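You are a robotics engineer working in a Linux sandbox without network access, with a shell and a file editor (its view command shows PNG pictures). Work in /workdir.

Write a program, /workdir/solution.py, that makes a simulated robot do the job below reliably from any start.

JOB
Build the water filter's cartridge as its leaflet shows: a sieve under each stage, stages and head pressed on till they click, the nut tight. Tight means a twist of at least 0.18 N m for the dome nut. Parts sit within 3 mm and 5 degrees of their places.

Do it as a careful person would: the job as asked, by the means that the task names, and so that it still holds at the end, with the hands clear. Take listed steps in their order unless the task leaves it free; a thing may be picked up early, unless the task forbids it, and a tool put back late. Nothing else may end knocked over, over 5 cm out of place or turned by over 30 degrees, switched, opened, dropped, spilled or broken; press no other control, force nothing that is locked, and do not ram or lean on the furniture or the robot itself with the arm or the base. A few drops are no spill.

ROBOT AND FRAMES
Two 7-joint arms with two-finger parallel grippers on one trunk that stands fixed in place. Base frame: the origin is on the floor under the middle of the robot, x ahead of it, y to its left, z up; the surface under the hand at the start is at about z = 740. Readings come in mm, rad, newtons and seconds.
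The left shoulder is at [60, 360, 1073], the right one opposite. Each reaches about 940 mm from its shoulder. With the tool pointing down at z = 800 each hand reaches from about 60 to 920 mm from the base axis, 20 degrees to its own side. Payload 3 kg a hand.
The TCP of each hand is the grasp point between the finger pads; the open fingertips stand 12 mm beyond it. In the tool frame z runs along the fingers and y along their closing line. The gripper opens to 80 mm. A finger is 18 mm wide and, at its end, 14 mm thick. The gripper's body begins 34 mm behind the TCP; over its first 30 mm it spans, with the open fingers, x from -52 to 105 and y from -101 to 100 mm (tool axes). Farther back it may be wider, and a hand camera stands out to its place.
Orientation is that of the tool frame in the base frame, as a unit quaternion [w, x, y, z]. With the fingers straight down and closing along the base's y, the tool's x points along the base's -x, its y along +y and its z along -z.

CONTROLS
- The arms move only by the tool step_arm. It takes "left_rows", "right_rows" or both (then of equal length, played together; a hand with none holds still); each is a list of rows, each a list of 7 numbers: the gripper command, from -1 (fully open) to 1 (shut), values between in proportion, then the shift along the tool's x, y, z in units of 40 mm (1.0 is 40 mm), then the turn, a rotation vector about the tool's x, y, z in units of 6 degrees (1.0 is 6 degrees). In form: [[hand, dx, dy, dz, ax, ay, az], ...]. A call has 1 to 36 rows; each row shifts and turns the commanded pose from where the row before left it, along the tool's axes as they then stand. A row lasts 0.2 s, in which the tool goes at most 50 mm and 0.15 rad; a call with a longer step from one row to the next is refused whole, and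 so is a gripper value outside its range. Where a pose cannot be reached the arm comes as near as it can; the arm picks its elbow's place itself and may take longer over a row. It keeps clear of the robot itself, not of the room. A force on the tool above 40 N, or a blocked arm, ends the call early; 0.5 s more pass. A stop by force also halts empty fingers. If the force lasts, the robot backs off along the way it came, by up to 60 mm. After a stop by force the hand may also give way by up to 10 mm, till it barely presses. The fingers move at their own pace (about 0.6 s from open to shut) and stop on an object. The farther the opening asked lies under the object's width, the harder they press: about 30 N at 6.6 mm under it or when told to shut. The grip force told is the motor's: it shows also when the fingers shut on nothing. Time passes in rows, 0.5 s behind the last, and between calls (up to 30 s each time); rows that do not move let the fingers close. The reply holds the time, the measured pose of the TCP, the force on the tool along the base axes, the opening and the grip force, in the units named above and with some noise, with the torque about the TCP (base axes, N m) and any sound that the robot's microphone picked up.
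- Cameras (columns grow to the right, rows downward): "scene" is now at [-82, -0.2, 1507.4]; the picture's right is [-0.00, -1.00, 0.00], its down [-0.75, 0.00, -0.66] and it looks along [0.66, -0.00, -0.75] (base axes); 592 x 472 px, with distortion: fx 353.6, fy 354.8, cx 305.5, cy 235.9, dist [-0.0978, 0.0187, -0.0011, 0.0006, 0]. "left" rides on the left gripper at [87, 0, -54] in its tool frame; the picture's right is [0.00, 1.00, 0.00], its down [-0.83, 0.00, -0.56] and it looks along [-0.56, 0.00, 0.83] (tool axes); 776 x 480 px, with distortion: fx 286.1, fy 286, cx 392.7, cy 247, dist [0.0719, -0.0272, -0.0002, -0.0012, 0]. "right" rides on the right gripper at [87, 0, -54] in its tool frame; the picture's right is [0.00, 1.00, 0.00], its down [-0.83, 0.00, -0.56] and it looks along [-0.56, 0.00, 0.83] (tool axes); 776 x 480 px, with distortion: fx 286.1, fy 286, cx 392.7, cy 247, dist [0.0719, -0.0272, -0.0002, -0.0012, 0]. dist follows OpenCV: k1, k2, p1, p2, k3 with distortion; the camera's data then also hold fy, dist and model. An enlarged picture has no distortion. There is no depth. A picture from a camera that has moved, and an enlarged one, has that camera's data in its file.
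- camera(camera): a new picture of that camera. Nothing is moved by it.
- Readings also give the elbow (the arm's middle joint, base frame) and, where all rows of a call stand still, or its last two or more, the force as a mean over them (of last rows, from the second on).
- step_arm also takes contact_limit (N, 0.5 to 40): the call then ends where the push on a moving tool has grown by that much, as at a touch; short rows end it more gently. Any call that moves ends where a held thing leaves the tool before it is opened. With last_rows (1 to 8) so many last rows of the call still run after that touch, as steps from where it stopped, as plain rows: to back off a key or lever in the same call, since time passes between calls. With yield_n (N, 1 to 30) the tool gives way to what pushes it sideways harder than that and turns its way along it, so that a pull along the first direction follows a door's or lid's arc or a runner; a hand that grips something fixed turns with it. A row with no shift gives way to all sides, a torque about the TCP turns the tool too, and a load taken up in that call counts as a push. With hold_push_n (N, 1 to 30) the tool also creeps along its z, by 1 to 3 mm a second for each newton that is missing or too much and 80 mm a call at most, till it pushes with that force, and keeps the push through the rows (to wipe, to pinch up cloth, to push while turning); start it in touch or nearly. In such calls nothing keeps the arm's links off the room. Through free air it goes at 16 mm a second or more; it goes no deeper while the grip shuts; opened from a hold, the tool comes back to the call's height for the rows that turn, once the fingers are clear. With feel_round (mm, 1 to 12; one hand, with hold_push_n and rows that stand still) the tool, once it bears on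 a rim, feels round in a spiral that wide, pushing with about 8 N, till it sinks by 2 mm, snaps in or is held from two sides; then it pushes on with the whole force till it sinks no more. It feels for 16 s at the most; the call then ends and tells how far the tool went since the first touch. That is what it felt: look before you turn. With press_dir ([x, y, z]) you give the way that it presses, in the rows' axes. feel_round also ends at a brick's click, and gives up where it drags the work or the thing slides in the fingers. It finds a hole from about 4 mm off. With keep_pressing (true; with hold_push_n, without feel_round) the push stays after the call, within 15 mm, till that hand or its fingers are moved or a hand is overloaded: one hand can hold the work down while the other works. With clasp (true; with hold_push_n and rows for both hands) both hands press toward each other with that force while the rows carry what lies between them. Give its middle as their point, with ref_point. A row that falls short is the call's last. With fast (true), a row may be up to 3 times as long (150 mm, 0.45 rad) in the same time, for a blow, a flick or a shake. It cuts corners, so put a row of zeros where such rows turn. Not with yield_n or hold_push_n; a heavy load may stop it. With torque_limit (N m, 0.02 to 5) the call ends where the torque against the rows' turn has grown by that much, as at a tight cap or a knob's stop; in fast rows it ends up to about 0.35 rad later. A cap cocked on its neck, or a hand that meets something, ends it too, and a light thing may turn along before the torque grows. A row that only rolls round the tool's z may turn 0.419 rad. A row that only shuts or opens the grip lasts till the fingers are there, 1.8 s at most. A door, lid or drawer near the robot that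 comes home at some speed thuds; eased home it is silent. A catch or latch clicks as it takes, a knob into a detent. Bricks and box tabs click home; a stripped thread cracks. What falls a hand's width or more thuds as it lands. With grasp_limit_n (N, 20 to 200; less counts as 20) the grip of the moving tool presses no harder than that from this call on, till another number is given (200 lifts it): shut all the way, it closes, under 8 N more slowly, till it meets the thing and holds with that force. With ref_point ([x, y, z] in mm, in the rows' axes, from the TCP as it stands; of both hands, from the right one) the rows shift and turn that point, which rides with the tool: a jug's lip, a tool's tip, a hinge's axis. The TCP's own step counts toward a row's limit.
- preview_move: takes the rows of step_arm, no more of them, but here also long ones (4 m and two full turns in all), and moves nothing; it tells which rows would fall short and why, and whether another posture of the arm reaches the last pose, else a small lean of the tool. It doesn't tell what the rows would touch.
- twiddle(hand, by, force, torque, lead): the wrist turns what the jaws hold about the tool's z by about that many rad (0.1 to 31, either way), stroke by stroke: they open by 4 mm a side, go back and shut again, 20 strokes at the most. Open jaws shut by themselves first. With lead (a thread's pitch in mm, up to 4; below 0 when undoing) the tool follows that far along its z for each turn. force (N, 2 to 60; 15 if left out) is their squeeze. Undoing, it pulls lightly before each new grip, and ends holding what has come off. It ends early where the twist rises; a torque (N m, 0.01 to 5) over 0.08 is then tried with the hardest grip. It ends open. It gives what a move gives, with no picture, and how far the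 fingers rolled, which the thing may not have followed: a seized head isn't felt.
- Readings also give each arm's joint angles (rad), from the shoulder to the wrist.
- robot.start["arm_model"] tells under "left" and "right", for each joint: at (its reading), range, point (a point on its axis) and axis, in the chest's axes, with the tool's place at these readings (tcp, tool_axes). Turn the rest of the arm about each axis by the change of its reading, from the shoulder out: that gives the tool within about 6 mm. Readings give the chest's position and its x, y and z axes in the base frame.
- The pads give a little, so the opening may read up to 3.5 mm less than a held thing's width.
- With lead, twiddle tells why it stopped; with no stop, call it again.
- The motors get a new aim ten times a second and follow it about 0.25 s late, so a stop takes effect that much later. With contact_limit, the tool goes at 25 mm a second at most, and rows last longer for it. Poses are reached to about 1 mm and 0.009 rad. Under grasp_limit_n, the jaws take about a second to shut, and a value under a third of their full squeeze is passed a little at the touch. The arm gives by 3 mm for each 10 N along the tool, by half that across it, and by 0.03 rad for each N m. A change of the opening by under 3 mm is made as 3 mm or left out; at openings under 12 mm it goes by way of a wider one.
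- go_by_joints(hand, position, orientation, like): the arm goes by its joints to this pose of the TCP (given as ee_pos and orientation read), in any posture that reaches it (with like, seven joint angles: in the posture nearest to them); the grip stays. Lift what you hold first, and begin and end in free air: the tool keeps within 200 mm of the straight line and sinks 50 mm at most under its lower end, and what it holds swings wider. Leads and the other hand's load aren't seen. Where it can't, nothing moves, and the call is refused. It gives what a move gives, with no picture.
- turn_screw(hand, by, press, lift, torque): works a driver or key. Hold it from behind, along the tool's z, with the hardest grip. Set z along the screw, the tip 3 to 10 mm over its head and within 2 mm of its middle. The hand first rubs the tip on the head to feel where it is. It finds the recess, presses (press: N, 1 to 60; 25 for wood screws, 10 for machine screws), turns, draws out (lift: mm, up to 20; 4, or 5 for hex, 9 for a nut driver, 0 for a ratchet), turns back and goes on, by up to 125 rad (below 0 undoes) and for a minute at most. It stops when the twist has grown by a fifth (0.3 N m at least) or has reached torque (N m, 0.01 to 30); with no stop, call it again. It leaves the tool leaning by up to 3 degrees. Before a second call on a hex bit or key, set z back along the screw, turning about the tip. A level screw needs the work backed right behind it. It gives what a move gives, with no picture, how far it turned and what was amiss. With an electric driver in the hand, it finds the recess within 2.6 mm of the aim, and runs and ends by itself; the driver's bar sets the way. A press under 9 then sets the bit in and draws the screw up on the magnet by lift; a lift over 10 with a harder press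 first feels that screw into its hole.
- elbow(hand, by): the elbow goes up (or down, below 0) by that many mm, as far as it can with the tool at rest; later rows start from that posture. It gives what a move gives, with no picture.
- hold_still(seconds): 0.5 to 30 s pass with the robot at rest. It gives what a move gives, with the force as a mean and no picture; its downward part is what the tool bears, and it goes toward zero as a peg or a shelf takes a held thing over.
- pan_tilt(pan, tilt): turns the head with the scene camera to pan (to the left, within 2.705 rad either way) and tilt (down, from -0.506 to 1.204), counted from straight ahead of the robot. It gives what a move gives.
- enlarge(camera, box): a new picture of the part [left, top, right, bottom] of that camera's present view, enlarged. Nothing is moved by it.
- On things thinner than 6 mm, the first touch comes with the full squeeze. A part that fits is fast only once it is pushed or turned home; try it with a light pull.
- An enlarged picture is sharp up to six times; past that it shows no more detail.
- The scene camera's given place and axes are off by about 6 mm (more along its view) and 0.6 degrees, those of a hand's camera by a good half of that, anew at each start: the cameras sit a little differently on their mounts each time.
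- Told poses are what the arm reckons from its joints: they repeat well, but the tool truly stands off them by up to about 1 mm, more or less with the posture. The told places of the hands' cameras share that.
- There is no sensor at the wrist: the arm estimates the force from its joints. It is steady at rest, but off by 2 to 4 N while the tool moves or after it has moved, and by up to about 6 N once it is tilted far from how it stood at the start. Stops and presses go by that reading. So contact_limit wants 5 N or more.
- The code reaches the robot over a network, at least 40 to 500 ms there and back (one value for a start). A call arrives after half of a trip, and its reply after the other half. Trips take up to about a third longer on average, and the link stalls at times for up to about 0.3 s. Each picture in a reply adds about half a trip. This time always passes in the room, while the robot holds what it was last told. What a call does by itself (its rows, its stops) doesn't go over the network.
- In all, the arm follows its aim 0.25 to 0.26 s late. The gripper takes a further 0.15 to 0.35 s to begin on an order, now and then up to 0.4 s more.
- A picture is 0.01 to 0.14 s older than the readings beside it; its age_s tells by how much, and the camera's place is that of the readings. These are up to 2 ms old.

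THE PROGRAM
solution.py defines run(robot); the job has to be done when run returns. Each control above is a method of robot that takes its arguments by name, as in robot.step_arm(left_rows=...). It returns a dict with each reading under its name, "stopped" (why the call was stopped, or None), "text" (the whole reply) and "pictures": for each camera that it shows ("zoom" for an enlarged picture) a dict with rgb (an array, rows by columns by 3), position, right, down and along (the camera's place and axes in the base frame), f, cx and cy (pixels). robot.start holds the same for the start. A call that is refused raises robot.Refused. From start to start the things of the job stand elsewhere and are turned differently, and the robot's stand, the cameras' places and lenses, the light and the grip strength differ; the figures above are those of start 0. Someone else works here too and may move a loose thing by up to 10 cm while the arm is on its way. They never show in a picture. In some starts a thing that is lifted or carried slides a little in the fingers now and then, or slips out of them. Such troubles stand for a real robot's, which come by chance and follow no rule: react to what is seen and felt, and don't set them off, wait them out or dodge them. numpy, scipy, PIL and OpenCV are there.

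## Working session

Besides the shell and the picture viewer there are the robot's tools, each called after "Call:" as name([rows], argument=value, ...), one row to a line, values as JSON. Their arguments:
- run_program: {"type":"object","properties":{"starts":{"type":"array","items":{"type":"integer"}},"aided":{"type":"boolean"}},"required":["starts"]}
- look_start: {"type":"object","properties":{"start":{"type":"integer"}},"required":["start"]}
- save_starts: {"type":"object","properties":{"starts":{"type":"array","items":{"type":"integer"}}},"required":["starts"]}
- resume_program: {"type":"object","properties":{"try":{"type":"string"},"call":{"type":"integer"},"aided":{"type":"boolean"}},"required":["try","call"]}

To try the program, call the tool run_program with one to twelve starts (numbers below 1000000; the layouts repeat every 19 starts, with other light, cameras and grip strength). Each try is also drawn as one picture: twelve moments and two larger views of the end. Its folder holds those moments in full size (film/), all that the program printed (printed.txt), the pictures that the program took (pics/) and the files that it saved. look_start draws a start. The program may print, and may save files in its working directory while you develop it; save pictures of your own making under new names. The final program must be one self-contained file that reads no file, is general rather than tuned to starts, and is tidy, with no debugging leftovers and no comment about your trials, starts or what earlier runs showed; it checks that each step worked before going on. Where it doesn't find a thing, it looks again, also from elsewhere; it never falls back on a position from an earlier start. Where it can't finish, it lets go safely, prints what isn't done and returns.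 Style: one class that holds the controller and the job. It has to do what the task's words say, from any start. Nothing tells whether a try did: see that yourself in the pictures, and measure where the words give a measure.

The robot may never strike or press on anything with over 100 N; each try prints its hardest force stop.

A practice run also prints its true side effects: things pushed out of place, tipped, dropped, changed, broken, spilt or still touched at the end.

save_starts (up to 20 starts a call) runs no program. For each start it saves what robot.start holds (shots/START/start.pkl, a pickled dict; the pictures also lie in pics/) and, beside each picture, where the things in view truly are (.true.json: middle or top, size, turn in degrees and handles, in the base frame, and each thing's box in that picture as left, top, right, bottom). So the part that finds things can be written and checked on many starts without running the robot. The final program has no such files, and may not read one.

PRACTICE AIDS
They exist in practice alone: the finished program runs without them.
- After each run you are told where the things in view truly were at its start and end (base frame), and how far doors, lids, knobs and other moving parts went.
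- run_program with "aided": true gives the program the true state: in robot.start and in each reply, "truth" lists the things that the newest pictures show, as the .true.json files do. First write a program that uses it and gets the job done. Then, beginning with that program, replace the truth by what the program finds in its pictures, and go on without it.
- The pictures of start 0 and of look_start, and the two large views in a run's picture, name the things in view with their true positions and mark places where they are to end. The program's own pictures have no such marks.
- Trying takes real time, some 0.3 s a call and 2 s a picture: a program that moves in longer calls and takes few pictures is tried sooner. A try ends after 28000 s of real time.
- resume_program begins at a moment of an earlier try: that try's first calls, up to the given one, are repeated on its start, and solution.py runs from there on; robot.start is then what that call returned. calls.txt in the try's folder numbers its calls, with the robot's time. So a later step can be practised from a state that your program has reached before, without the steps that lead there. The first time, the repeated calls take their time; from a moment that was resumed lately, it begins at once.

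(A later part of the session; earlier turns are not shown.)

Call:
run_program(starts=[57,58,60,61,62,63,64,65,66,67,68,70])

```text
start 57: the program ran to its end; ended at 1087 s after 496 calls; force stops 0; side effects: none; picture: runs/025_start57/film.png
truly, at the start (base frame, mm): sieve disc middle [528.0, 190.0, 758.0], turned 51.0 degrees; sieve disc middle [621.0, 235.0, 758.0], turned -84.0 degrees; sieve disc middle [418.0, 145.0, 747.0], turned -149.0 degrees; sieve disc middle [505.0, 289.0, 758.0], turned 154.0 degrees; rubber seal middle [584.0, -116.0, 762.0], turned -84.0 degrees; ceramic dome middle [676.0, -250.0, 774.0], turned -112.0 degrees; clay bead stage middle [759.0, -339.0, 763.0], turned -152.0 degrees; sand stage middle [783.0, 19.0, 775.0], turned 25.0 degrees; zeolite stage middle [737.0, -131.0, 775.0], turned 155.0 degrees; carbon stage middle [642.0, 329.0, 775.0], turned -109.0 degrees; cartridge head middle [670.0, -146.0, 772.0], turned 9.0 degrees; dome nut middle [557.0, -257.0, 762.0], turned 100.0 degrees; mineral stone cage middle [654.0, 27.0, 784.0], turned -84.0 degrees; filter parts board middle [654.0, 27.0, 750.0], turned -84.0 degrees; filter cartridge leaflet middle [950.0, -167.0, 873.0], turned -84.0 degrees
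truly, at the end (base frame, mm): sieve disc middle [653.0, 24.0, 808.0], turned 36.0 degrees; sieve disc middle [655.0, 25.0, 844.0], turned -55.0 degrees; sieve disc middle [654.0, 25.0, 879.0], turned -154.0 degrees; sieve disc middle [655.0, 25.0, 914.0], turned 138.0 degrees; rubber seal middle [653.0, 24.0, 974.0], turned -88.0 degrees; ceramic dome middle [654.0, 25.0, 999.0], turned -108.0 degrees; clay bead stage middle [654.0, 25.0, 829.0], turned -119.0 degrees; sand stage middle [654.0, 25.0, 864.0], turned 13.0 degrees; zeolite stage middle [654.0, 25.0, 899.0], turned 172.0 degrees; carbon stage middle [654.0, 25.0, 934.0], turned -140.0 degrees; cartridge head middle [654.0, 25.0, 988.0], turned 152.0 degrees; dome nut middle [654.0, 25.0, 1032.0], turned 110.0 degrees
Setback: the nut does not show on the stud.
Setback: the nut does not show on the stud.
Setback: the nut does not show on the stud.
Setback: the nut does not show on the stud.
The cartridge is built.

start 58: the program ran to its end; ended at 1056 s after 538 calls; force stops 0; side effects: none; picture: runs/025_start58/film.png
truly, at the start (base frame, mm): sieve disc middle [669.0, 40.0, 758.0], turned -95.0 degrees; sieve disc middle [671.0, 125.0, 758.0], turned -95.0 degrees; sieve disc middle [549.0, 99.0, 758.0], turned -109.0 degrees; sieve disc middle [617.0, 197.0, 758.0], turned -169.0 degrees; rubber seal middle [567.0, -212.0, 762.0], turned -95.0 degrees; ceramic dome middle [743.0, -238.0, 774.0], turned 90.0 degrees; clay bead stage middle [669.0, -459.0, 763.0], turned -131.0 degrees; sand stage middle [785.0, -110.0, 775.0], turned -171.0 degrees; zeolite stage middle [767.0, -348.0, 775.0], turned -173.0 degrees; carbon stage middle [743.0, 196.0, 775.0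], turned -59.0 degrees; cartridge head middle [652.0, -210.0, 793.0], turned -95.0 degrees; dome nut middle [748.0, -454.0, 750.0], turned 163.0 degrees; mineral stone cage middle [663.0, -85.0, 784.0], turned -95.0 degrees; filter parts board middle [663.0, -85.0, 750.0], turned -95.0 degrees
truly, at the end (base frame, mm): sieve disc middle [667.0, -84.0, 808.0], turned -71.0 degrees; sieve disc middle [667.0, -85.0, 844.0], turned -131.0 degrees; sieve disc middle [667.0, -84.0, 879.0], turned -115.0 degrees; sieve disc middle [666.0, -85.0, 914.0], turned 174.0 degrees; rubber seal middle [666.0, -85.0, 974.0], turned -87.0 degrees; ceramic dome middle [667.0, -85.0, 999.0], turned -19.0 degrees; clay bead stage middle [666.0, -85.0, 829.0], turned -102.0 degrees; sand stage middle [666.0, -85.0, 864.0], turned -176.0 degrees; zeolite stage middle [666.0, -85.0, 899.0], turned -148.0 degrees; carbon stage middle [666.0, -85.0, 934.0], turned -80.0 degrees; cartridge head middle [666.0, -85.0, 988.0], turned -110.0 degrees; dome nut middle [666.0, -85.0, 1033.0], turned 139.0 degrees
Setback: the clay stage left the hand.
Setback: the nut does not show on the stud.
Setback: the nut does not show on the stud.
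Setback: the nut does not show on the stud.
Setback: the nut does not show on the stud.
Setback: the nut does not show on the stud.
Setback: the nut does not show on the stud.
Setback: the nut does not show on the stud.
Setback: the nut does not show on the stud.
Not done: tightening the nut

start 60: the program ran to its end; ended at 1279 s after 658 calls; force stops 0; side effects: none; picture: runs/025_start60/film.png
truly, at the start (base frame, mm): sieve disc middle [640.0, 162.0, 758.0], turned -87.0 degrees; sieve disc middle [643.0, 238.0, 758.0], turned -176.0 degrees; sieve disc middle [500.0, 190.0, 757.0], turned -119.0 degrees; sieve disc middle [599.0, 335.0, 758.0], turned -33.0 degrees; rubber seal middle [572.0, -101.0, 762.0], turned -87.0 degrees; ceramic dome middle [646.0, -188.0, 774.0], turned -87.0 degrees; clay bead stage middle [728.0, -334.0, 763.0], turned 122.0 degrees; sand stage middle [776.0, -79.0, 775.0], turned -4.0 degrees; zeolite stage middle [632.0, -279.0, 775.0], turned -5.0 degrees; carbon stage middle [733.0, 155.0, 775.0], turned -91.0 degrees; cartridge head middle [482.0, -165.0, 760.0], turned 6.0 degrees; dome nut middle [744.0, -155.0, 762.0], turned -134.0 degrees; filter cartridge leaflet middle [934.0, -175.0, 873.0], turned -87.0 degrees; syrup stand leaflet middle [915.0, 275.0, 873.0], turned -87.0 degrees; mineral stone cage middle [651.0, 38.0, 784.0], turned -87.0 degrees; filter parts board middle [651.0, 38.0, 750.0], turned -87.0 degrees
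truly, at the end (base frame, mm): sieve disc middle [648.0, 42.0, 808.0], turned -6.0 degrees; sieve disc middle [649.0, 42.0, 879.0], turned 159.0 degrees; sieve disc middle [649.0, 42.0, 844.0], turned -96.0 degrees; sieve disc middle [649.0, 42.0, 914.0], turned -75.0 degrees; rubber seal middle [650.0, 41.0, 974.0], turned -151.0 degrees; ceramic dome middle [649.0, 41.0, 999.0], turned -97.0 degrees; clay bead stage middle [649.0, 41.0, 829.0], turned 147.0 degrees; sand stage middle [649.0, 41.0, 864.0], turned 3.0 degrees; zeolite stage middle [649.0, 41.0, 899.0], turned -16.0 degrees; carbon stage middle [649.0, 41.0, 934.0], turned -139.0 degrees; cartridge head middle [649.0, 41.0, 988.0], turned 28.0 degrees; dome nut middle [649.0, 41.0, 1032.0], turned -131.0 degrees
Setback: the head left the hand.
Setback: the fingers did not close on the sieve.
Setback: the sieve is not where it was.
Setback: the sieve left the hand.
Setback: the zeolite stage does not go in.
Setback: the head left the hand.
Setback: the nut does not show on the stud.
Setback: the nut does not show on the stud.
The cartridge is built.

start 61: the program ran to its end; ended at 898 s after 463 calls; force stops 0; side effects: none; picture: runs/025_start61/film.png
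truly, at the start (base frame, mm): sieve disc middle [650.0, 61.0, 758.0], turned -94.0 degrees; sieve disc middle [652.0, 146.0, 758.0], turned -94.0 degrees; sieve disc middle [397.0, 16.0, 747.0], turned -171.0 degrees; sieve disc middle [543.0, 201.0, 758.0], turned 153.0 degrees; rubber seal middle [550.0, -192.0, 762.0], turned -94.0 degrees; ceramic dome middle [728.0, -444.0, 762.0], turned -82.0 degrees; clay bead stage middle [591.0, -352.0, 775.0], turned -49.0 degrees; sand stage middle [779.0, -34.0, 775.0], turned -2.0 degrees; zeolite stage middle [723.0, -198.0, 775.0], turned -143.0 degrees; carbon stage middle [735.0, 139.0, 775.0], turned -100.0 degrees; cartridge head middle [389.0, -287.0, 760.0], turned 76.0 degrees; dome nut middle [456.0, -288.0, 748.0], turned -138.0 degrees; mineral stone cage middle [646.0, -64.0, 784.0], turned -94.0 degrees; filter parts board middle [646.0, -64.0, 750.0], turned -94.0 degrees; syrup stand leaflet middle [936.0, 139.0, 873.0], turned -94.0 degrees
truly, at the end (base frame, mm): sieve disc middle [646.0, -65.0, 808.0], turned -40.0 degrees; sieve disc middle [647.0, -64.0, 844.0], turned 35.0 degrees; sieve disc middle [647.0, -64.0, 914.0], turned 130.0 degrees; rubber seal middle [646.0, -65.0, 974.0], turned -90.0 degrees; ceramic dome middle [646.0, -65.0, 999.0], turned -46.0 degrees; clay bead stage middle [646.0, -65.0, 829.0], turned -22.0 degrees; sand stage middle [646.0, -65.0, 864.0], turned 54.0 degrees; zeolite stage middle [646.0, -65.0, 899.0], turned -134.0 degrees; carbon stage middle [646.0, -65.0, 934.0], turned -125.0 degrees; cartridge head middle [646.0, -65.0, 988.0], turned 158.0 degrees; dome nut middle [646.0, -65.0, 1032.0], turned 106.0 degrees
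The cartridge is built.

start 62: the program ran to its end; ended at 1297 s after 780 calls; force stops 0; side effects: none; picture: runs/025_start62/film.png
truly, at the start (base frame, mm): sieve disc middle [516.0, 161.0, 758.0], turned -96.0 degrees; sieve disc middle [610.0, 197.0, 758.0], turned 97.0 degrees; sieve disc middle [366.0, 138.0, 747.0], turned -82.0 degrees; sieve disc middle [626.0, 374.0, 747.0], turned 2.0 degrees; rubber seal middle [522.0, -124.0, 762.0], turned -91.0 degrees; ceramic dome middle [604.0, -360.0, 768.0], turned -9.0 degrees; clay bead stage middle [494.0, -264.0, 775.0], turned -149.0 degrees; sand stage middle [529.0, 252.0, 775.0], turned 102.0 degrees; zeolite stage middle [737.0, -146.0, 775.0], turned 173.0 degrees; carbon stage middle [690.0, 287.0, 775.0], turned -91.0 degrees; cartridge head middle [607.0, -116.0, 793.0], turned -91.0 degrees; dome nut middle [673.0, -366.0, 750.0], turned 116.0 degrees; mineral stone cage middle [609.0, 9.0, 784.0], turned -91.0 degrees; filter parts board middle [609.0, 9.0, 750.0], turned -91.0 degrees; filter cartridge leaflet middle [879.0, -221.0, 873.0], turned -91.0 degrees
truly, at the end (base frame, mm): sieve disc middle [588.0, 15.0, 808.0], turned -103.0 degrees; sieve disc middle [589.0, 14.0, 844.0], turned 11.0 degrees; sieve disc middle [589.0, 15.0, 914.0], turned -88.0 degrees; ceramic dome middle [589.0, 15.0, 999.0], turned 100.0 degrees; clay bead stage middle [589.0, 15.0, 829.0], turned 176.0 degrees; sand stage middle [589.0, 15.0, 864.0], turned 1.0 degrees; zeolite stage middle [589.0, 15.0, 899.0], turned 74.0 degrees; carbon stage middle [589.0, 15.0, 934.0], turned 81.0 degrees; cartridge head middle [589.0, 15.0, 988.0], turned -28.0 degrees; dome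 nut middle [589.0, 15.0, 1032.0], turned -59.0 degrees
Setback: the nut does not show on the stud.
Setback: the nut does not show on the stud.
Setback: the nut does not show on the stud.
Setback: the nut does not show on the stud.
Setback: the nut does not show on the stud.
Setback: the nut does not show on the stud.
Setback: the nut does not show on the stud.
Setback: the nut does not show on the stud.
Not done: tightening the nut

start 63: the program ran to its end; ended at 802 s after 383 calls; force stops 0; side effects: fc stage3 is still touched; fc head is still touched; fc nut is still touched; picture: runs/025_start63/film.png
truly, at the start (base frame, mm): sieve disc middle [635.0, 87.0, 758.0], turned -92.0 degrees; sieve disc middle [634.0, 172.0, 758.0], turned -92.0 degrees; sieve disc middle [507.0, 143.0, 758.0], turned 15.0 degrees; sieve disc middle [531.0, 238.0, 758.0], turned -138.0 degrees; rubber seal middle [545.0, -170.0, 762.0], turned -92.0 degrees; ceramic dome middle [760.0, -131.0, 774.0], turned -159.0 degrees; clay bead stage middle [743.0, -317.0, 775.0], turned 120.0 degrees; sand stage middle [736.0, 75.0, 775.0], turned 69.0 degrees; zeolite stage middle [645.0, -260.0, 775.0], turned -95.0 degrees; carbon stage middle [738.0, 274.0, 775.0], turned -27.0 degrees; cartridge head middle [630.0, -163.0, 793.0], turned -92.0 degrees; dome nut middle [491.0, -306.0, 762.0], turned 121.0 degrees; mineral stone cage middle [635.0, -38.0, 784.0], turned -92.0 degrees; filter parts board middle [635.0, -38.0, 750.0], turned -92.0 degrees; filter cartridge leaflet middle [900.0, -274.0, 873.0], turned -92.0 degrees; syrup stand leaflet middle [918.0, 176.0, 873.0], turned -92.0 degrees
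truly, at the end (base frame, mm): sieve disc middle [638.0, -37.0, 879.0], turned -6.0 degrees; sieve disc middle [639.0, -39.0, 808.0], turned -112.0 degrees; sieve disc middle [638.0, -37.0, 844.0], turned 10.0 degrees; sieve disc middle [639.0, -37.0, 914.0], turned -157.0 degrees; rubber seal middle [639.0, -37.0, 974.0], turned -83.0 degrees; ceramic dome middle [639.0, -38.0, 999.0], turned -140.0 degrees; clay bead stage middle [638.0, -38.0, 829.0], turned 150.0 degrees; sand stage middle [638.0, -38.0, 864.0], turned 49.0 degrees; zeolite stage middle [638.0, -38.0, 899.0], turned -111.0 degrees; carbon stage middle [638.0, -38.0, 934.0], turned -11.0 degrees; cartridge head middle [638.0, -38.0, 988.0], turned -105.0 degrees; dome nut middle [637.0, -45.0, 1304.0], turned 136.0 degrees; mineral stone cage middle [638.0, -38.0, 784.0], turned -92.0 degrees; filter parts board middle [636.0, -38.0, 750.0], turned -92.0 degrees; filter cartridge leaflet middle [900.0, -274.0, 873.0], turned -92.0 degrees; syrup stand leaflet middle [918.0, 176.0, 873.0], turned -92.0 degrees
Setback: the carbon stage is not where it was.
Setback: there is no clear way for the right arm.
Setback: there is no clear way for the right arm.
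Setback: there is no clear way for the right arm.
Setback: there is no clear way for the right arm.
Setback: there is no clear way for the right arm.
Setback: there is no clear way for the right arm.
Setback: there is no clear way for the right arm.
Setback: there is no clear way for the right arm.
Setback: there is no clear way for the right arm.
Setback: there is no clear way for the right arm.
Setback: there is no clear way for the right arm.
Setback: there is no clear way for the right arm.
Setback: there is no clear way for the right arm.
Setback: there is no clear way for the right arm.
Setback: there is no clear way for the right arm.
Setback: there is no clear way for the right arm.
Not done: fitting the nut, tightening the nut, clearing the hands

start 64: the program ran to its end; ended at 728 s after 409 calls; force stops 0; side effects: none; picture: runs/025_start64/film.png
truly, at the start (base frame, mm): sieve disc middle [524.0, 148.0, 758.0], turned -13.0 degrees; sieve disc middle [622.0, 167.0, 758.0], turned -85.0 degrees; sieve disc middle [430.0, -194.0, 747.0], turned -108.0 degrees; sieve disc middle [700.0, 359.0, 747.0], turned 158.0 degrees; rubber seal middle [579.0, -183.0, 762.0], turned -85.0 degrees; ceramic dome middle [659.0, -399.0, 770.0], turned 146.0 degrees; clay bead stage middle [810.0, -310.0, 775.0], turned 94.0 degrees; sand stage middle [762.0, 133.0, 775.0], turned -54.0 degrees; zeolite stage middle [774.0, -103.0, 775.0], turned -150.0 degrees; carbon stage middle [732.0, 246.0, 775.0], turned 42.0 degrees; cartridge head middle [663.0, -165.0, 793.0], turned -85.0 degrees; dome nut middle [717.0, -257.0, 762.0], turned 149.0 degrees; mineral stone cage middle [651.0, -41.0, 784.0], turned -85.0 degrees; filter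 parts board middle [651.0, -41.0, 750.0], turned -85.0 degrees
truly, at the end (base frame, mm): sieve disc middle [652.0, -40.0, 844.0], turned -16.0 degrees; sieve disc middle [652.0, -42.0, 808.0], turned -104.0 degrees; sieve disc middle [652.0, -42.0, 914.0], turned 148.0 degrees; rubber seal middle [653.0, -41.0, 974.0], turned -95.0 degrees; ceramic dome middle [652.0, -42.0, 999.0], turned -115.0 degrees; clay bead stage middle [652.0, -41.0, 829.0], turned 122.0 degrees; sand stage middle [652.0, -41.0, 864.0], turned -32.0 degrees; zeolite stage middle [652.0, -41.0, 899.0], turned -143.0 degrees; carbon stage middle [652.0, -41.0, 934.0], turned 13.0 degrees; cartridge head middle [652.0, -41.0, 988.0], turned -116.0 degrees; dome nut middle [652.0, -41.0, 1032.0], turned -70.0 degrees
Setback: the sand stage is not where it was.
The cartridge is built.

start 65: the program ran to its end; ended at 805 s after 445 calls; force stops 0; side effects: none; picture: runs/025_start65/film.png
truly, at the start (base frame, mm): sieve disc middle [465.0, 169.0, 747.0], turned 46.0 degrees; sieve disc middle [585.0, 228.0, 758.0], turned -153.0 degrees; sieve disc middle [659.0, 206.0, 758.0], turned 102.0 degrees; sieve disc middle [606.0, 438.0, 747.0], turned -37.0 degrees; rubber seal middle [596.0, -77.0, 762.0], turned -86.0 degrees; ceramic dome middle [576.0, -206.0, 774.0], turned 7.0 degrees; clay bead stage middle [779.0, -234.0, 775.0], turned -144.0 degrees; sand stage middle [612.0, 329.0, 775.0], turned -139.0 degrees; zeolite stage middle [790.0, 3.0, 775.0], turned -72.0 degrees; carbon stage middle [737.0, 401.0, 775.0], turned -71.0 degrees; cartridge head middle [681.0, -62.0, 793.0], turned -86.0 degrees; dome nut middle [816.0, -136.0,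 762.0], turned -171.0 degrees; mineral stone cage middle [673.0, 63.0, 784.0], turned -86.0 degrees; filter parts board middle [673.0, 63.0, 750.0], turned -86.0 degrees
truly, at the end (base frame, mm): sieve disc middle [675.0, 63.0, 879.0], turned 50.0 degrees; sieve disc middle [675.0, 62.0, 844.0], turned -149.0 degrees; sieve disc middle [675.0, 62.0, 808.0], turned 121.0 degrees; sieve disc middle [675.0, 64.0, 914.0], turned -80.0 degrees; rubber seal middle [674.0, 62.0, 974.0], turned -83.0 degrees; ceramic dome middle [675.0, 63.0, 999.0], turned 21.0 degrees; clay bead stage middle [675.0, 63.0, 829.0], turned -124.0 degrees; sand stage middle [675.0, 63.0, 864.0], turned -165.0 degrees; zeolite stage middle [675.0, 63.0, 899.0], turned -114.0 degrees; carbon stage middle [675.0, 63.0, 934.0], turned -99.0 degrees; cartridge head middle [675.0, 63.0, 988.0], turned -73.0 degrees; dome nut middle [675.0, 63.0, 1032.0], turned -110.0 degrees
Setback: the sieve is not where it was.
Setback: the nut does not show on the stud.
The cartridge is built.

start 66: the program ran to its end; ended at 1015 s after 463 calls; force stops 0; side effects: none; picture: runs/025_start66/film.png
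truly, at the start (base frame, mm): sieve disc middle [416.0, -8.0, 747.0], turned 26.0 degrees; sieve disc middle [726.0, 70.0, 758.0], turned 23.0 degrees; sieve disc middle [592.0, 37.0, 758.0], turned -68.0 degrees; sieve disc middle [714.0, 187.0, 758.0], turned 21.0 degrees; rubber seal middle [598.0, -260.0, 762.0], turned -95.0 degrees; ceramic dome middle [564.0, -356.0, 774.0], turned 148.0 degrees; clay bead stage middle [766.0, -510.0, 763.0], turned -24.0 degrees; sand stage middle [812.0, -137.0, 775.0], turned 131.0 degrees; zeolite stage middle [783.0, -260.0, 775.0], turned 126.0 degrees; carbon stage middle [760.0, -24.0, 775.0], turned 65.0 degrees; cartridge head middle [683.0, -257.0, 793.0], turned -95.0 degrees; dome nut middle [767.0, -345.0, 762.0], turned 110.0 degrees; mineral stone cage middle [694.0, -133.0, 784.0], turned -95.0 degrees; filter parts board middle [694.0, -133.0, 750.0], turned -95.0 degrees
truly, at the end (base frame, mm): sieve disc middle [696.0, -132.0, 879.0], turned -2.0 degrees; sieve disc middle [696.0, -132.0, 844.0], turned -34.0 degrees; sieve disc middle [695.0, -133.0, 808.0], turned -78.0 degrees; sieve disc middle [696.0, -131.0, 914.0], turned -17.0 degrees; rubber seal middle [696.0, -132.0, 974.0], turned -98.0 degrees; ceramic dome middle [696.0, -132.0, 999.0], turned 162.0 degrees; clay bead stage middle [695.0, -132.0, 829.0], turned 10.0 degrees; sand stage middle [695.0, -132.0, 864.0], turned -61.0 degrees; zeolite stage middle [695.0, -132.0, 899.0], turned 114.0 degrees; carbon stage middle [695.0, -132.0, 934.0], turned 66.0 degrees; cartridge head middle [695.0, -132.0, 988.0], turned -120.0 degrees; dome nut middle [695.0, -132.0, 1032.0], turned -64.0 degrees
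Setback: the nut does not show on the stud.
The cartridge is built.

start 67: the program ran to its end; ended at 839 s after 463 calls; force stops 0; side effects: none; picture: runs/025_start67/film.png
truly, at the start (base frame, mm): sieve disc middle [627.0, 139.0, 758.0], turned -90.0 degrees; sieve disc middle [623.0, 224.0, 758.0], turned -90.0 degrees; sieve disc middle [542.0, 169.0, 758.0], turned -90.0 degrees; sieve disc middle [748.0, 128.0, 758.0], turned 94.0 degrees; rubber seal middle [547.0, -121.0, 762.0], turned -90.0 degrees; ceramic dome middle [497.0, -219.0, 774.0], turned -161.0 degrees; clay bead stage middle [588.0, -224.0, 775.0], turned 62.0 degrees; sand stage middle [463.0, 293.0, 763.0], turned -86.0 degrees; zeolite stage middle [748.0, -62.0, 775.0], turned -48.0 degrees; carbon stage middle [595.0, 350.0, 775.0], turned 20.0 degrees; cartridge head middle [632.0, -111.0, 793.0], turned -90.0 degrees; dome nut middle [601.0, -366.0, 748.0], turned -10.0 degrees; mineral stone cage middle [632.0, 14.0, 784.0], turned -90.0 degrees; filter parts board middle [632.0, 14.0, 750.0], turned -90.0 degrees; filter cartridge leaflet middle [910.0, -233.0, 873.0], turned -89.0 degrees
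truly, at the end (base frame, mm): sieve disc middle [633.0, 15.0, 808.0], turned -62.0 degrees; sieve disc middle [632.0, 14.0, 914.0], turned -96.0 degrees; sieve disc middle [633.0, 16.0, 879.0], turned -105.0 degrees; sieve disc middle [632.0, 16.0, 844.0], turned 59.0 degrees; rubber seal middle [632.0, 14.0, 974.0], turned -88.0 degrees; ceramic dome middle [633.0, 15.0, 999.0], turned -153.0 degrees; clay bead stage middle [632.0, 15.0, 829.0], turned 79.0 degrees; sand stage middle [632.0, 15.0, 864.0], turned -105.0 degrees; zeolite stage middle [632.0, 15.0, 899.0], turned -19.0 degrees; carbon stage middle [632.0, 15.0, 934.0], turned -18.0 degrees; cartridge head middle [632.0, 15.0, 988.0], turned -107.0 degrees; dome nut middle [632.0, 15.0, 1032.0], turned -78.0 degrees
The cartridge is built.

start 68: the program ran to its end; ended at 982 s after 399 calls; force stops 0; side effects: none; picture: runs/025_start68/film.png
truly, at the start (base frame, mm): sieve disc middle [657.0, 61.0, 758.0], turned -88.0 degrees; sieve disc middle [671.0, 132.0, 758.0], turned -10.0 degrees; sieve disc middle [495.0, 138.0, 747.0], turned -140.0 degrees; sieve disc middle [570.0, 160.0, 758.0], turned 172.0 degrees; rubber seal middle [588.0, -202.0, 762.0], turned -88.0 degrees; ceramic dome middle [785.0, 2.0, 774.0], turned 168.0 degrees; clay bead stage middle [515.0, -283.0, 769.0], turned 106.0 degrees; sand stage middle [804.0, -99.0, 775.0], turned 92.0 degrees; zeolite stage middle [665.0, -383.0, 775.0], turned 78.0 degrees; carbon stage middle [691.0, 263.0, 775.0], turned -47.0 degrees; cartridge head middle [673.0, -189.0, 793.0], turned -88.0 degrees; dome nut middle [782.0, -417.0, 753.0], turned 95.0 degrees; mineral stone cage middle [667.0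, -64.0, 784.0], turned -88.0 degrees; syrup stand leaflet middle [931.0, 172.0, 873.0], turned -88.0 degrees; filter parts board middle [667.0, -64.0, 750.0], turned -88.0 degrees; filter cartridge leaflet middle [950.0, -277.0, 873.0], turned -88.0 degrees
truly, at the end (base frame, mm): sieve disc middle [668.0, -63.0, 808.0], turned -64.0 degrees; sieve disc middle [669.0, -63.0, 844.0], turned 2.0 degrees; sieve disc middle [669.0, -63.0, 914.0], turned -159.0 degrees; sieve disc middle [670.0, -63.0, 879.0], turned 154.0 degrees; rubber seal middle [571.0, 180.0, 771.0], turned 70.0 degrees; ceramic dome middle [450.0, -3.0, 762.0], turned -135.0 degrees; clay bead stage middle [669.0, -63.0, 829.0], turned 85.0 degrees; sand stage middle [669.0, -63.0, 864.0], turned 88.0 degrees; zeolite stage middle [669.0, -63.0, 899.0], turned 104.0 degrees; carbon stage middle [669.0, -63.0, 934.0], turned -67.0 degrees; cartridge head middle [669.0, -63.0, 988.0], turned -109.0 degrees; dome nut middle [782.0, -417.0, 753.0], turned 95.0 degrees
Setback: the seal does not lie on the head.
Setback: the seal does not lie still.
Setback: the seal does not lie still.
Setback: the seal does not lie still.
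Setback: the seal does not lie still.
Setback: the seal does not lie still.
Setback: the seal does not lie still.
Setback: the seal does not lie still.
Not done: fitting the seal, fitting the dome, fitting the nut, tightening the nut

start 70: the program ran to its end; ended at 1185 s after 524 calls; force stops 0; side effects: none; picture: runs/025_start70/film.png
truly, at the start (base frame, mm): sieve disc middle [694.0, 135.0, 758.0], turned -96.0 degrees; sieve disc middle [697.0, 220.0, 758.0], turned -96.0 degrees; sieve disc middle [627.0, 167.0, 758.0], turned -16.0 degrees; sieve disc middle [571.0, 313.0, 757.0], turned 106.0 degrees; rubber seal middle [588.0, -116.0, 762.0], turned -96.0 degrees; ceramic dome middle [807.0, -126.0, 774.0], turned -92.0 degrees; clay bead stage middle [699.0, -357.0, 769.0], turned 60.0 degrees; sand stage middle [668.0, 401.0, 768.0], turned -177.0 degrees; zeolite stage middle [806.0, -2.0, 775.0], turned 170.0 degrees; carbon stage middle [779.0, 339.0, 775.0], turned -83.0 degrees; cartridge head middle [470.0, -116.0, 760.0], turned -175.0 degrees; dome nut middle [620.0, -276.0, 762.0], turned -75.0 degrees; mineral stone cage middle [686.0, 10.0, 784.0], turned -96.0 degrees; filter parts board middle [686.0, 10.0, 750.0], turned -96.0 degrees; filter cartridge leaflet middle [936.0, -241.0, 873.0], turned -96.0 degrees
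truly, at the end (base frame, mm): sieve disc middle [689.0, 11.0, 808.0], turned -39.0 degrees; sieve disc middle [690.0, 11.0, 879.0], turned -125.0 degrees; sieve disc middle [690.0, 11.0, 844.0], turned -30.0 degrees; sieve disc middle [689.0, 11.0, 914.0], turned -63.0 degrees; rubber seal middle [690.0, 11.0, 974.0], turned -96.0 degrees; ceramic dome middle [690.0, 11.0, 999.0], turned -77.0 degrees; clay bead stage middle [690.0, 11.0, 829.0], turned 6.0 degrees; sand stage middle [690.0, 11.0, 864.0], turned 72.0 degrees; zeolite stage middle [690.0, 11.0, 899.0], turned -161.0 degrees; carbon stage middle [690.0, 11.0, 934.0], turned -112.0 degrees; cartridge head middle [690.0, 11.0, 988.0], turned -133.0 degrees; dome nut middle [690.0, 11.0, 1032.0], turned 141.0 degrees
Setback: the nut does not show on the stud.
Setback: the nut does not show on the stud.
Setback: the nut does not show on the stud.
Setback: the nut does not show on the stud.
Setback: the nut does not show on the stud.
Setback: the nut does not show on the stud.
Setback: the nut does not show on the stud.
Setback: the nut does not show on the stud.
Not done: tightening the nut
```

```bash
cd /workdir && cat dev/brief.py dev/tiles.py dev/env.py dev/wrap.py && cat src/c_find.py
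```

```text
# brief.py RUN [from [to]] : the log without the plain steps
import sys,re,glob
for run in sys.argv[1].split(','):
    d=sorted(glob.glob(f'/workdir/runs/*{run}'))[-1]; a=int(sys.argv[2]) if len(sys.argv)>2 else None; b=int(sys.argv[3]) if len(sys.argv)>3 else 1e9
    print('==',d.split('/')[-1])
    for l in open(d+'/log.txt'):
        m=re.match(r'\[(\d+)s c(\d+)\]',l); l=re.sub(r' +',' ',l.rstrip()).replace('[ ','[').replace("{'contact_limit': ",'{cl').replace("{'torque_limit': ",'{tl').replace('stopped in row','row').replace(' (right hand)','').replace(' (left hand)','')
        if a is None:
            if not m or re.search(r'!|FAILED|plan|real|set_down|lay_out|survey|check_top|find_tower',l): print(l[:170])
        elif m and a<=int(m[2])<=b: print(re.sub(r' Mz \S+ \S+','',l)[:170] if len(sys.argv)<5 else l[:170])
# tiles.py RUN n n n ... -> /tmp/a.png
import sys,glob,cv2,numpy as np
ims=[]
for a in sys.argv[1:]:
    if 'start' in a: d=sorted(glob.glob(f'/workdir/runs/*{a}'))[-1]; continue
    for n in ([int(a)] if '-' not in a else range(int(a.split('-')[0]),int(a.split('-')[1])+1)):
        s=cv2.imread(f'{d}/sheet{n//48}.jpg'); r,c=divmod(n%48,8); ims.append(s[r*240:r*240+240,c*240:c*240+240])
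w=min(len(ims),6); ims+=[0*ims[0]]*(-len(ims)%w)
cv2.imwrite('/tmp/a.png',np.vstack([np.hstack(ims[i:i+w]) for i in range(0,len(ims),w)]))
import pickle,glob,time,sys,json
exec(''.join(open(f).read() for f in sorted(glob.glob('/workdir/src/*.py')))); exec(open('/workdir/tools/dbg.py').read())
np.set_printoptions(precision=2,suppress=True,linewidth=200)
STARTS=(19,21,22,23,24,29,30,32,33,36,37)
KIND={'sieve disc':'sieve','rubber seal':'seal','ceramic dome':'dome','clay bead stage':'clay stage','sand stage':'sand stage','zeolite stage':'zeolite stage','carbon stage':'carbon stage','cartridge head':'head','dome nut':'nut','mineral stone cage':'cage'}
def load(s): return pickle.load(open(f'/workdir/runs/011_start{s}/data.pkl','rb'))
def pic(p): return dict(p,rgb=cv2.imdecode(p['rgb'],1))
def find(D,w): return [t for t in D['truth'] if w in t['name']]
def scene_of(D):
    t=find(D,'board')[0]; B=pose(t['centre'][:2]+[752],turn(Z,t['yaw']+90))
    def floor(p):
        l=local(B,p); return np.where((abs(l[...,0])<140)&(abs(l[...,1])<340),752.,740.)
    L=[(((0,-230,0),(4,230,305)),pose(l['centre'][:2]+[740],turn(Z,l['yaw']+90))@pose([-96.5,0,0],turn(Y,29))) for l in find(D,'leaflet')]
    return B,floor,L
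def views_of(run):
    V=pickle.load(open(f'/workdir/runs/{run}/views.pkl','rb')); out=[]
    for d in V:
        v=Record(**d['view']); v.rgb=np.sqrt(cv2.imdecode(d['jpg'],1).astype(np.float32)+8); v.known=cv2.imdecode(d['known'],0).astype(np.float32)
        v.cast=getattr(v,'cast',colour_cast(v.rgb))
        out.append(Record(**{k:x for k,x in d.items() if k not in('view','jpg','known')},v=v))
    return out
def at_rest_now(b):
    now={}
    for h in HANDS:
        r=b.rest[h]; x,y,z,w=Rotation.from_matrix(r.tool[:3,:3]).as_quat()
        now.update({h+'_ee_pos':r.tool[:3,3],h+'_orientation':[w,x,y,z],h+'_joint angles':r.joints,h+'_grip_width':80})
    return now
def builder_of(run,key):
    S=pickle.load(open(f'/workdir/runs/{run}/state.pkl','rb'))
    b=CartridgeBuilder.__new__(CartridgeBuilder); b.tried=[]
    for k,v in S[key].items(): setattr(b,k,pickle.loads(v))
    b.now=at_rest_now(b); return b


# ======== development wrapper (not part of the final program)
import time as _time, pickle as _pickle, traceback as _tb
np.set_printoptions(precision=1,suppress=True,linewidth=200)
_LOG=open('log.txt','w'); _IMS=[]; _B=[None]; _T0=_time.time(); _N=[0]; _V=[]
def log(*a): print(f'[{_B[0].now["time"] if _B[0] else 0:.0f}s c{_N[0]}]',*a,file=_LOG,flush=True)
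def _keep(view,tag,**k):
    _V.append(dict(tag=tag,call=_N[0],jpg=cv2.imencode('.jpg',np.clip(view.rgb**2-8+.5,0,255).astype(np.uint8),[1,93])[1],view={a:b for a,b in vars(view).items() if a not in('rgb','known')},known=cv2.imencode('.png',view.known.astype(np.uint8))[1],**k))
_seek=seek
def seek(view,kind,guesses,slack,tries,*a):
    f=_seek(view,kind,guesses,slack,tries,*a); who=_tb.extract_stack()[-2].name
    who=[x.name for x in _tb.extract_stack() if x.name not in('recognise','seek','<genexpr>','<listcomp>','g')][-1]
    log(f'  seek#{len(_IMS)} {who} {kind} mark {f.mark:.2f} score {f.score:.0f} at',f.frame[:3,3],'tilt',round(angle(f.frame[:3,2],Z),1),'vs guess',f.frame[:3,3]-guesses[0][:3,3])
    _IMS.append(label(overlay(view,kind,f.frame,240),f'{len(_IMS)} {who}\n{kind} {f.mark:.2f}')); _keep(view,who,kind=kind,frame=f.frame,guess=guesses[0],n=len(_IMS)-1)
    return f
_cf=confirm
def confirm(view,kind,guesses,*a):
    f=_cf(view,kind,guesses,*a); who=[x.name for x in _tb.extract_stack() if x.name not in('confirm','g','<genexpr>')][-1]
    log(f'  conf#{len(_IMS)} {who} {kind} mark {f.mark:.2f} at',f.frame[:3,3],'tilt',round(angle(f.frame[:3,2],Z),1),'vs guess',f.frame[:3,3]-guesses[0][:3,3],round(unlike(kind,f.frame,guesses[0])))
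    _IMS.append(label(overlay(view,kind,f.frame,240),f'{len(_IMS)} {who}\n{kind} {f.mark:.2f}')); _keep(view,who,kind=kind,frame=f.frame,guess=guesses[0],n=len(_IMS)-1)
    return f
_fs=fit_stack; _FS=[]
def fit_stack(view,stack):
    r=_fs(view,stack); _FS.append((r[1],view,[(k,pose(r[0])@f) for k,f in stack])); return r
_fm=fit_mount
def fit_mount(views,cage):
    r=_fm(views,cage); log('mount',r[0][:3,3],np.degrees(step_between(np.eye(4),r[0])[3:]).round(2).tolist(),r[1][:3,3],round(r[2],2))
    for v in views: _IMS.append(label(overlay(v,'cage',r[1],240),f'{len(_IMS)} mount')); _keep(v,'mount',frame=cage)
    return r
import functools as _ft
def _wrap(name,after=None):
    f=getattr(CartridgeBuilder,name)
    def g(self,*a,**k):
        _B[0]=self; t=_time.process_time()
        if not after: log(name,*[x.kind if hasattr(x,'kind') else x for x in a if isinstance(x,str) or hasattr(x,'kind')])
        try: r=f(self,*a,**k)
        except RuntimeError as e:
            if not getattr(e,'told',0): e.told=1; log('!!',name,e)
            raise
        if after: after(self,r,a,k,_time.process_time()-t)
        return r
    g.__name__=name; setattr(CartridgeBuilder,name,g)
def _call(s,r,a,k,t):
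    _N[0]+=1
    if a[0]=='step_arm':
        h='left' if 'left_rows' in k else 'right'
        log('    step',h[0],len(k[h+'_rows']),{x:y for x,y in k.items() if 'rows' not in x} or '',s.tool(h)[:3,3],'F',np.array(r[h+'_ft_force']),'Mz',r['left_moment'][2],r['right_moment'][2],'w',r[h+'_grip_width'],round(r[h+'_grasp_force']),r.get('heard') or '',(r['stopped'] or '').replace('the force on the tool changed by as much as was asked','touch').split(';')[0][:130])
    elif a[0]!='enlarge': log('   ',a[0],r['stopped'])
_wrap('call',_call)
_wrap('plan',lambda s,r,a,k,t: _tb.extract_stack()[-3].name=='pick' and log(' plan',a[0].kind,r and (r.hand,'w',round(float(r.grip.width),1),'open',round(float(r.grip.opening)),'lean',r.grip.lean,'slope',round(angle(r.tool[:3,2],-Z)),'heading',round(heading_of(r.tool[:3,1])-90),'tilt',r.tilt,'spare',r.how['spare']),f'{t:.1f}s'))
_wrap('see_load',lambda s,r,a,k,t: log(' load',s.held[a[0]].frame[:3,3],'axis',s.held[a[0]].frame[:3,2].round(3).tolist()))
def _tower(s,r,a,k,t):
    q,v,st=max(_FS,key=lambda x:x[0]); _FS.clear(); log(f' tower#{len(_IMS)}',st[-1][0],st[-1][1][:3,3],round(q,2))
    _IMS.append(label(overlay(v,*st[-1],240),f'{len(_IMS)} tower {q:.2f}')); _keep(v,'tower',stack=st,n=len(_IMS)-1)
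_wrap('fit_tower',_tower)
_wrap('stroke',lambda s,r,a,k,t: log(' stroke',a[1],'drop',round(r,2)))
_wrap('see_nut',lambda s,r,a,k,t: log(' nut above seat',round(r,2)))
_wrap('map_table',lambda s,r,a,k,t: log(' board',s.board[0][1],s.board[1][:2,3],round(heading_of(s.board[1][:3,0]),1),[(l[1][:2,3],round(heading_of(l[1][:3,1])-90,1)) for l in s.leaflets]))
for _n in('survey','pick','set_down','lay_in','press_on','slip_on','push_down','start_nut','tighten','check_top','find_tower','lay_out','calibrate'): _wrap(_n)
_wrap('forget',lambda s,r,a,k,t: _tb.extract_stack()[-3].name=='drop_gone' and log('!gone',a[0].kind,a[0].frame[:3,3]))
def _add(s,r,a,k,t):
    log('DONE' if r else 'FAILED',a[0].__name__,*a[1:]); _K[0]+=1
    _STATE[_N[0]]={k:_pickle.dumps(v) for k,v in {**vars(s),'skip':_K[0]}.items() if k not in('robot','now','tried')}
_STATE={}; _K=[0]; _wrap('persist',_add)
_run=run
def run(robot):
    try: _run(robot)
    except Exception: log(_tb.format_exc()); print(_tb.format_exc()[-700:])
    log('real',round(_time.time()-_T0),'cpu',round(_time.process_time()))
    for i in range(0,len(_IMS),48): sheet(_IMS[i:i+48],8,f'sheet{i//48}.jpg')
    _pickle.dump(_V,open('views.pkl','wb')); _pickle.dump(_STATE,open('state.pkl','wb'))


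# ---------------------------------------------------------------- finding parts by their colours

# Each colour's tones (warmth, purpleness, lightness) with their spreads. Shiny walls mirror the wood.
PALETTE = {
    "wood": [(.39, -.02, -.05, .07, .02, .2), (.28, -.01, .12, .06, .015, .12)],
    "table": [(-.39, .02, -.05, .07, .025, .3)],
    "white": [(-.05, .035, .25, .1, .025, .25), (.13, .025, -.02, .1, .02, .25)],
    "purple": [(-.22, .26, -.1, .08, .08, .4), (.03, .21, -.3, .12, .07, .35)],
    "red": [(.5, .22, -.4, .17, .07, .3), (.65, .09, -.35, .17, .04, .3)],
    "yellow": [(.66, -.14, -.2, .15, .045, .3)],
    "green": [(-.1, -.18, -.3, .09, .055, .3), (.28, -.13, -.35, .12, .035, .3)],
    "black": [(-.08, .04, -.95, .16, .045, .3), (.4, -.01, -.8, .18, .03, .2)],
    "blue": [(-1.05, .07, -.35, .2, .05, .3)],
}
FAIR, SURE = .42, .62  # marks of a find that is to be believed, and of one that needs no further search


def tones(rgb):
    red, green, blue = np.moveaxis(2 * np.log(rgb), -1, 0)
    return np.stack([red - blue, (red + blue) / 2 - green, (red + green + blue) / 3], -1)


def colour_cast(rgb, usual=None):
    """The picture's tint and exposure, judged by the wood and the table top in it. A close-up may show
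    little of these, so it keeps near to the camera's usual cast."""
    seen = tones(cv2.resize(rgb, (80, 50), interpolation=cv2.INTER_AREA)).reshape(-1, 1, 3)
    known = np.array([PALETTE[name][0][:3] for name in ("wood", "table")])
    cast, leeway = np.array([.2, -.045, 5.05] if usual is None else usual), np.array([.05, .012, .3])
    for width in (.2, .12, .07):
        off = seen - cast - known
        weights = np.exp(-.5 * np.sum((off / (width, width / 3, .4)) ** 2, -1, keepdims=True))
        cast += np.sum(off * weights, (0, 1)) / (weights.sum() + 40)
        if usual is not None:
            cast = cast.clip(usual - leeway, usual + leeway)
    return cast


def colours_at(view, points):
    """For a grid of points in space: how surely the picture shows each colour there. "open" tells
    where it shows anything that is not known yet."""
    cell = np.linalg.norm(np.diff(pixels(view, points[len(points) // 2, :2]), axis=0))
    seen = tones(sample(view, points, cv2.GaussianBlur(view.rgb, (0, 0), .4 * np.clip(cell, 1, 9))))
    seen -= view.cast
    likely = {name: sum((1 + np.sum(((seen - t[:3]) / t[3:]) ** 2, -1) / 8) ** -5.5 / np.prod(t[3:]) for t in entries)
              for name, entries in PALETTE.items()}
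    likely["open"] = sum(likely.values()) + .01
    likely["black"] = likely["black"] + .7 * likely["white"]  # the carbon's top mirrors the lamps
    scale = in_picture(view, points, 0) * (1 - sample(view, points, view.known)) / likely["open"]
    return {name: (value * scale).astype(np.float32) for name, value in likely.items()}


def window(view, point, reach, cell):
    """A square grid about a point, across the line of sight."""
    axes = swing(view.frame[:3, 2], point - view.frame[:3, 3]) @ view.frame[:3, :3]
    half = int(reach / cell)
    down, right = np.mgrid[-half:half + 1, -half:half + 1][..., None] * cell
    return Record(frame=pose(view.frame[:3, 3], axes), f=np.linalg.norm(point - view.frame[:3, 3]) / cell,
                  cx=half, cy=half, points=point + right * axes[:, 0] + down * axes[:, 1])


def paint(grid, kind, frame):
    """The colours that the part would show in the grid's cells, as a mask for each."""
    model = shape(kind)
    points = place(frame, model.skin)
    order = np.argsort(-(points @ grid.frame[:3, 2]))
    size = len(grid.points)
    column, row = np.clip(pixels(grid, points[order]) + 1.5, 0, size + 1).astype(int).T
    image = np.full((size + 2, size + 2), -1)
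    image[row, column] = model.skin_colours[order]
    return {name: (image[1:-1, 1:-1] == i).astype(np.float32) for i, name in enumerate(model.colours) if name}


def likeness(view, kind, frame):
    """How far the picture has the part's colours where the part would show them (0 to 1)."""
    model = shape(kind)
    grid = window(view, place(frame, model.middle), model.reach + 2, model.cell)
    seen, masks = colours_at(view, grid.points), paint(grid, kind, frame)
    seen["white"] = np.maximum(seen["white"], .6 * seen["black"])  # in the hand's shadow it is dark grey
    found = np.array([np.sum(seen[name] * mask) for name, mask in masks.items()])
    areas = np.array([np.sum(seen["open"] * mask) for mask in masks.values()])
    return float(np.exp((areas @ np.log(found / (areas + 1) + .01) - 15) / (areas.sum() + 5)))


def shows(view, point):
    """Whether a point lies in a part of the picture that nothing known covers."""
    return in_picture(view, point) and sample(view, point[None, None], view.known)[0, 0] < .5


def unlike(kind, a, b):
    """By how many degrees two poses of a part differ."""
    wings = min(angle(a[:3, 0], side * b[:3, 0]) for side in (1, -1)) if kind == "nut" else 0
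    return max(angle(a[:3, 2], b[:3, 2]), wings)


def at_height(view, points, height):
    """The points at this height that the camera sees in line with the given ones."""
    eye = view.frame[:3, 3]
    return eye + (points - eye) * (height - eye[2]) / (points[..., 2:] - eye[2])


def gap_under(kind, frame, floor):
    """How far a part is above the ground. floor gives the ground's height under points."""
    points = place(frame, shape(kind).hull)
    return np.min(points[:, 2] - floor(points))


def grounded(view, kind, frame, floor):
    """A part's pose, shifted along the line of sight till it touches the ground."""
    middle = place(frame, shape(kind).middle)
    return pose(at_height(view, middle, middle[2] - gap_under(kind, frame, floor)) - middle) @ frame


def seek(view, kind, guesses, slack, tries, belief=lambda frame: 1):
    """Slides each guess of a part's pose to where the colours agree best, and fits the most promising
    ones to the edges. Gives the best find, with its pose and a mark for it (0 to 1)."""
    model = shape(kind)
    point = place(guesses[0], model.middle)
    wide, tight = (window(view, point, model.reach + more, model.cell) for more in (slack + 4, 4))
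    seen = colours_at(view, wide.points)
    gains = {name: value - seen["open"] * (.2 if name in STAGES.values() else .5) for name, value in seen.items()}

    def slid(frame):
        score = sum(cv2.matchTemplate(gains[name], mask, cv2.TM_CCORR) for name, mask in paint(tight, kind, frame).items())
        row, column = np.unravel_index(score.argmax(), score.shape)
        middle = place(frame, model.middle)
        target = at_height(view, wide.points[row + tight.cy, column + tight.cx], middle[2])
        return Record(score=score.max(), frame=pose(target - middle) @ frame)

    def fitted(start, reaches):
        frame, share, evidence = fit(view, kind, start, reaches)
        area = sum(np.sum(gains[name] * mask) for name, mask in paint(wide, kind, frame).items())
        score = max(evidence, 0) * max(area, 1) ** .5 * belief(frame)
        return Record(score=score, frame=frame, share=share * belief(frame))

    def ranked(finds):
        return sorted(finds, key=lambda find: -find.score)

    starts = [slid(guesses[0]).frame]
    for find in ranked(map(slid, guesses[1:])):
        if len(starts) < tries and all(unlike(kind, find.frame, other) > 16 for other in starts):
            starts.append(find.frame)
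    finds = [fitted(start, COARSE + FINE) for start in starts + guesses[:1]]
    shake, middle = np.random.default_rng(0), pose(model.middle)
    for size, count in ((1, 3), (.7, 2), (.4, 1)):
        for find in ranked(finds)[:count]:
            for step in shake.normal(0, size, (4, 6)) * np.r_[1.5, 1.5, 1.5, [0 if kind == "cage" else .13] * 3]:
                start = nudged(find.frame @ middle, step) @ np.linalg.inv(middle)
                finds.append(fitted(slid(start).frame if size == 1 else start, COARSE[2:] + FINE))
    best = ranked(finds)[0]
    return Record(kind=kind, frame=best.frame, score=best.score, mark=best.share * likeness(view, kind, best.frame) ** .5)


@lru_cache(None)
def attitudes(kind, step=15):
    """The ways that a part can lie in, upright first."""
    found = []
    for tilt in range(0, {"cage": 0, "seal": 45, "nut": 140, "head": 140}.get(kind, 180) + 1, step):
        for heading in np.linspace(0, 360, max(round(360 * np.sin(np.radians(tilt)) / step), 1), endpoint=False):
            spins = range(0, 180, step) if kind == "nut" else [0]
            found += [turn(Z, heading) @ turn(X, tilt) @ turn(Z, spin) for spin in spins]
    return [r for r in found if kind != "nut" or abs(r[2, 0]) < .5]


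def recognise(view, kind, point, floor, slack=25, hint=()):
    """Seeks a part that lies near a point, any way round."""
    guesses = [grounded(view, kind, pose(point - rotation @ shape(kind).middle, rotation), floor)
               for rotation in attitudes(kind)]

    def belief(frame):
        leeway = 4 if kind == "seal" else 0  # it may lie on its stand
        fair = np.exp(-.5 * (max(abs(gap_under(kind, frame, floor) - leeway) - leeway - 5, 0) / 8) ** 2)
        return fair * (1 if frame[2, 2] > .7 else .9)

    return seek(view, kind, [*hint, *guesses], slack, 14, belief)


def confirm(view, kind, guesses, fixed="", belief=lambda frame: 1):
    """Fits a part that is expected in one of some poses, the likeliest first. Gives the best find."""
    finds = []
    for guess in guesses:
        frame, share, _ = fit(view, kind, guess, fixed=fixed)
        finds.append(Record(kind=kind, frame=frame, mark=share * likeness(view, kind, frame) ** .5 * belief(frame)))
        if finds[-1].mark > SURE:
            break
    return max(finds, key=lambda find: find.mark)


def levelled(view, found, expected=Z):
    """A find's pose. Where its axis is about the expected one, it is fitted anew with just that axis."""
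    axis, middle = found.frame[:3, 2], pose(shape(found.kind).middle)
    if angle(axis, expected) > 3:
        return found.frame
    start = pose(place(found.frame, middle[:3, 3]), swing(axis, expected) @ found.frame[:3, :3])
    return fit(view, found.kind, start @ np.linalg.inv(middle), FINE, "XY")[0]


CELL = 2.5


def plan_of(views, height):
    """The colours on a level grid over the table, put together from all views."""
    x, y = np.mgrid[230:1050:CELL, -800:800:CELL]
    points = np.stack([x, y, np.full_like(x, height)], -1)
    seen = [colours_at(view, points) for view in views]
    return points, {name: np.max([colours[name] for colours in seen], 0) for name in seen[0]}


def largest_patch(mask, width):
    """The outline of a mask's largest patch that is wider than width mm, as (row, column) points."""
    mask = cv2.morphologyEx(mask.astype(np.uint8), cv2.MORPH_OPEN, np.ones((int(width / CELL) | 1,) * 2))
    outlines = cv2.findContours(mask, cv2.RETR_EXTERNAL, cv2.CHAIN_APPROX_NONE)[0]
    if not outlines:
        raise RuntimeError("the table and the board are not in sight")
    return max(outlines, key=cv2.contourArea)[:, 0, ::-1]


def find_table(views):
    """The outline of the table top, as far as it shows."""
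    points, seen = plan_of(views, TABLE)
    return cv2.convexHull(points[tuple(largest_patch(seen["table"] > .6, 12).T)][:, :2].astype(np.float32))


def within(outline, points):
    """Which points of a plan lie inside an outline."""
    corners = (outline[:, 0] - points[0, 0, :2]) / CELL
    return cv2.fillConvexPoly(np.zeros(points.shape[:2], np.float32), corners[:, ::-1].astype(np.int32), 1)


def find_board(views, table):
    """The parts board as a box. Its frame lies in the middle of its top, with y along its length."""
    points, seen = plan_of(views, BOARD)
    rim = points[tuple(largest_patch(seen["wood"] * within(table, points) > .5, 25).T)]
    middle, size, heading = cv2.minAreaRect(rim[:, :2].astype(np.float32))
    x, y = np.sort(size) / 2 + 2
    return ((-x, -y, TABLE - BOARD), (x, y, 0)), pose([*middle, BOARD], turn(Z, (heading + 45) % 90 - 45))


def find_leaflet(views, board, side):
    """The leaflet that leans back behind one half of the board: its foot is where the table top ends."""
    depths = board[0][1][0] + np.arange(0., 100)
    x, y = np.meshgrid(depths, np.arange(-190, 190, 5.), indexing="ij")
    lines = []
    for heading in range(-6, 7):
        frame = board[1] @ pose([0, side * 230, TABLE - BOARD], turn(Z, heading))
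        table = np.max([colours_at(view, place(frame, np.stack([x, y, 0 * x], -1)))["table"] for view in views], 0)
        drop = -gaussian_filter1d(table.mean(1), 2, order=1)
        lines.append((drop.max(), frame @ pose(depths[drop.argmax()] * X, turn(Y, 28))))
    return ((0, -260, -5), (60, 260, 305)), max(lines, key=lambda line: line[0])[1]


def strongest_spot(views, table, colour, size):
    """Where the views show most of a colour that is not known yet: how much, the point and the view."""
    spots = []
    for view in views:
        points, seen = plan_of([view], BOARD + size)
        rim = at_height(view, np.insert(table, 2, TABLE, -1), BOARD + size)[..., :2]
        on_table = cv2.erode(within(rim, points), np.ones((5, 5)))
        amount = cv2.GaussianBlur(cv2.medianBlur(seen[colour], 3) ** 2 * on_table, (0, 0), size / CELL)
        amount /= 1 + np.sum((points - view.frame[:3, 3])[..., :2] ** 2, -1) / 700 ** 2
        spots.append((amount.max(), points.reshape(-1, 3)[amount.argmax()], view))
    return max(spots, key=lambda spot: spot[0])
```

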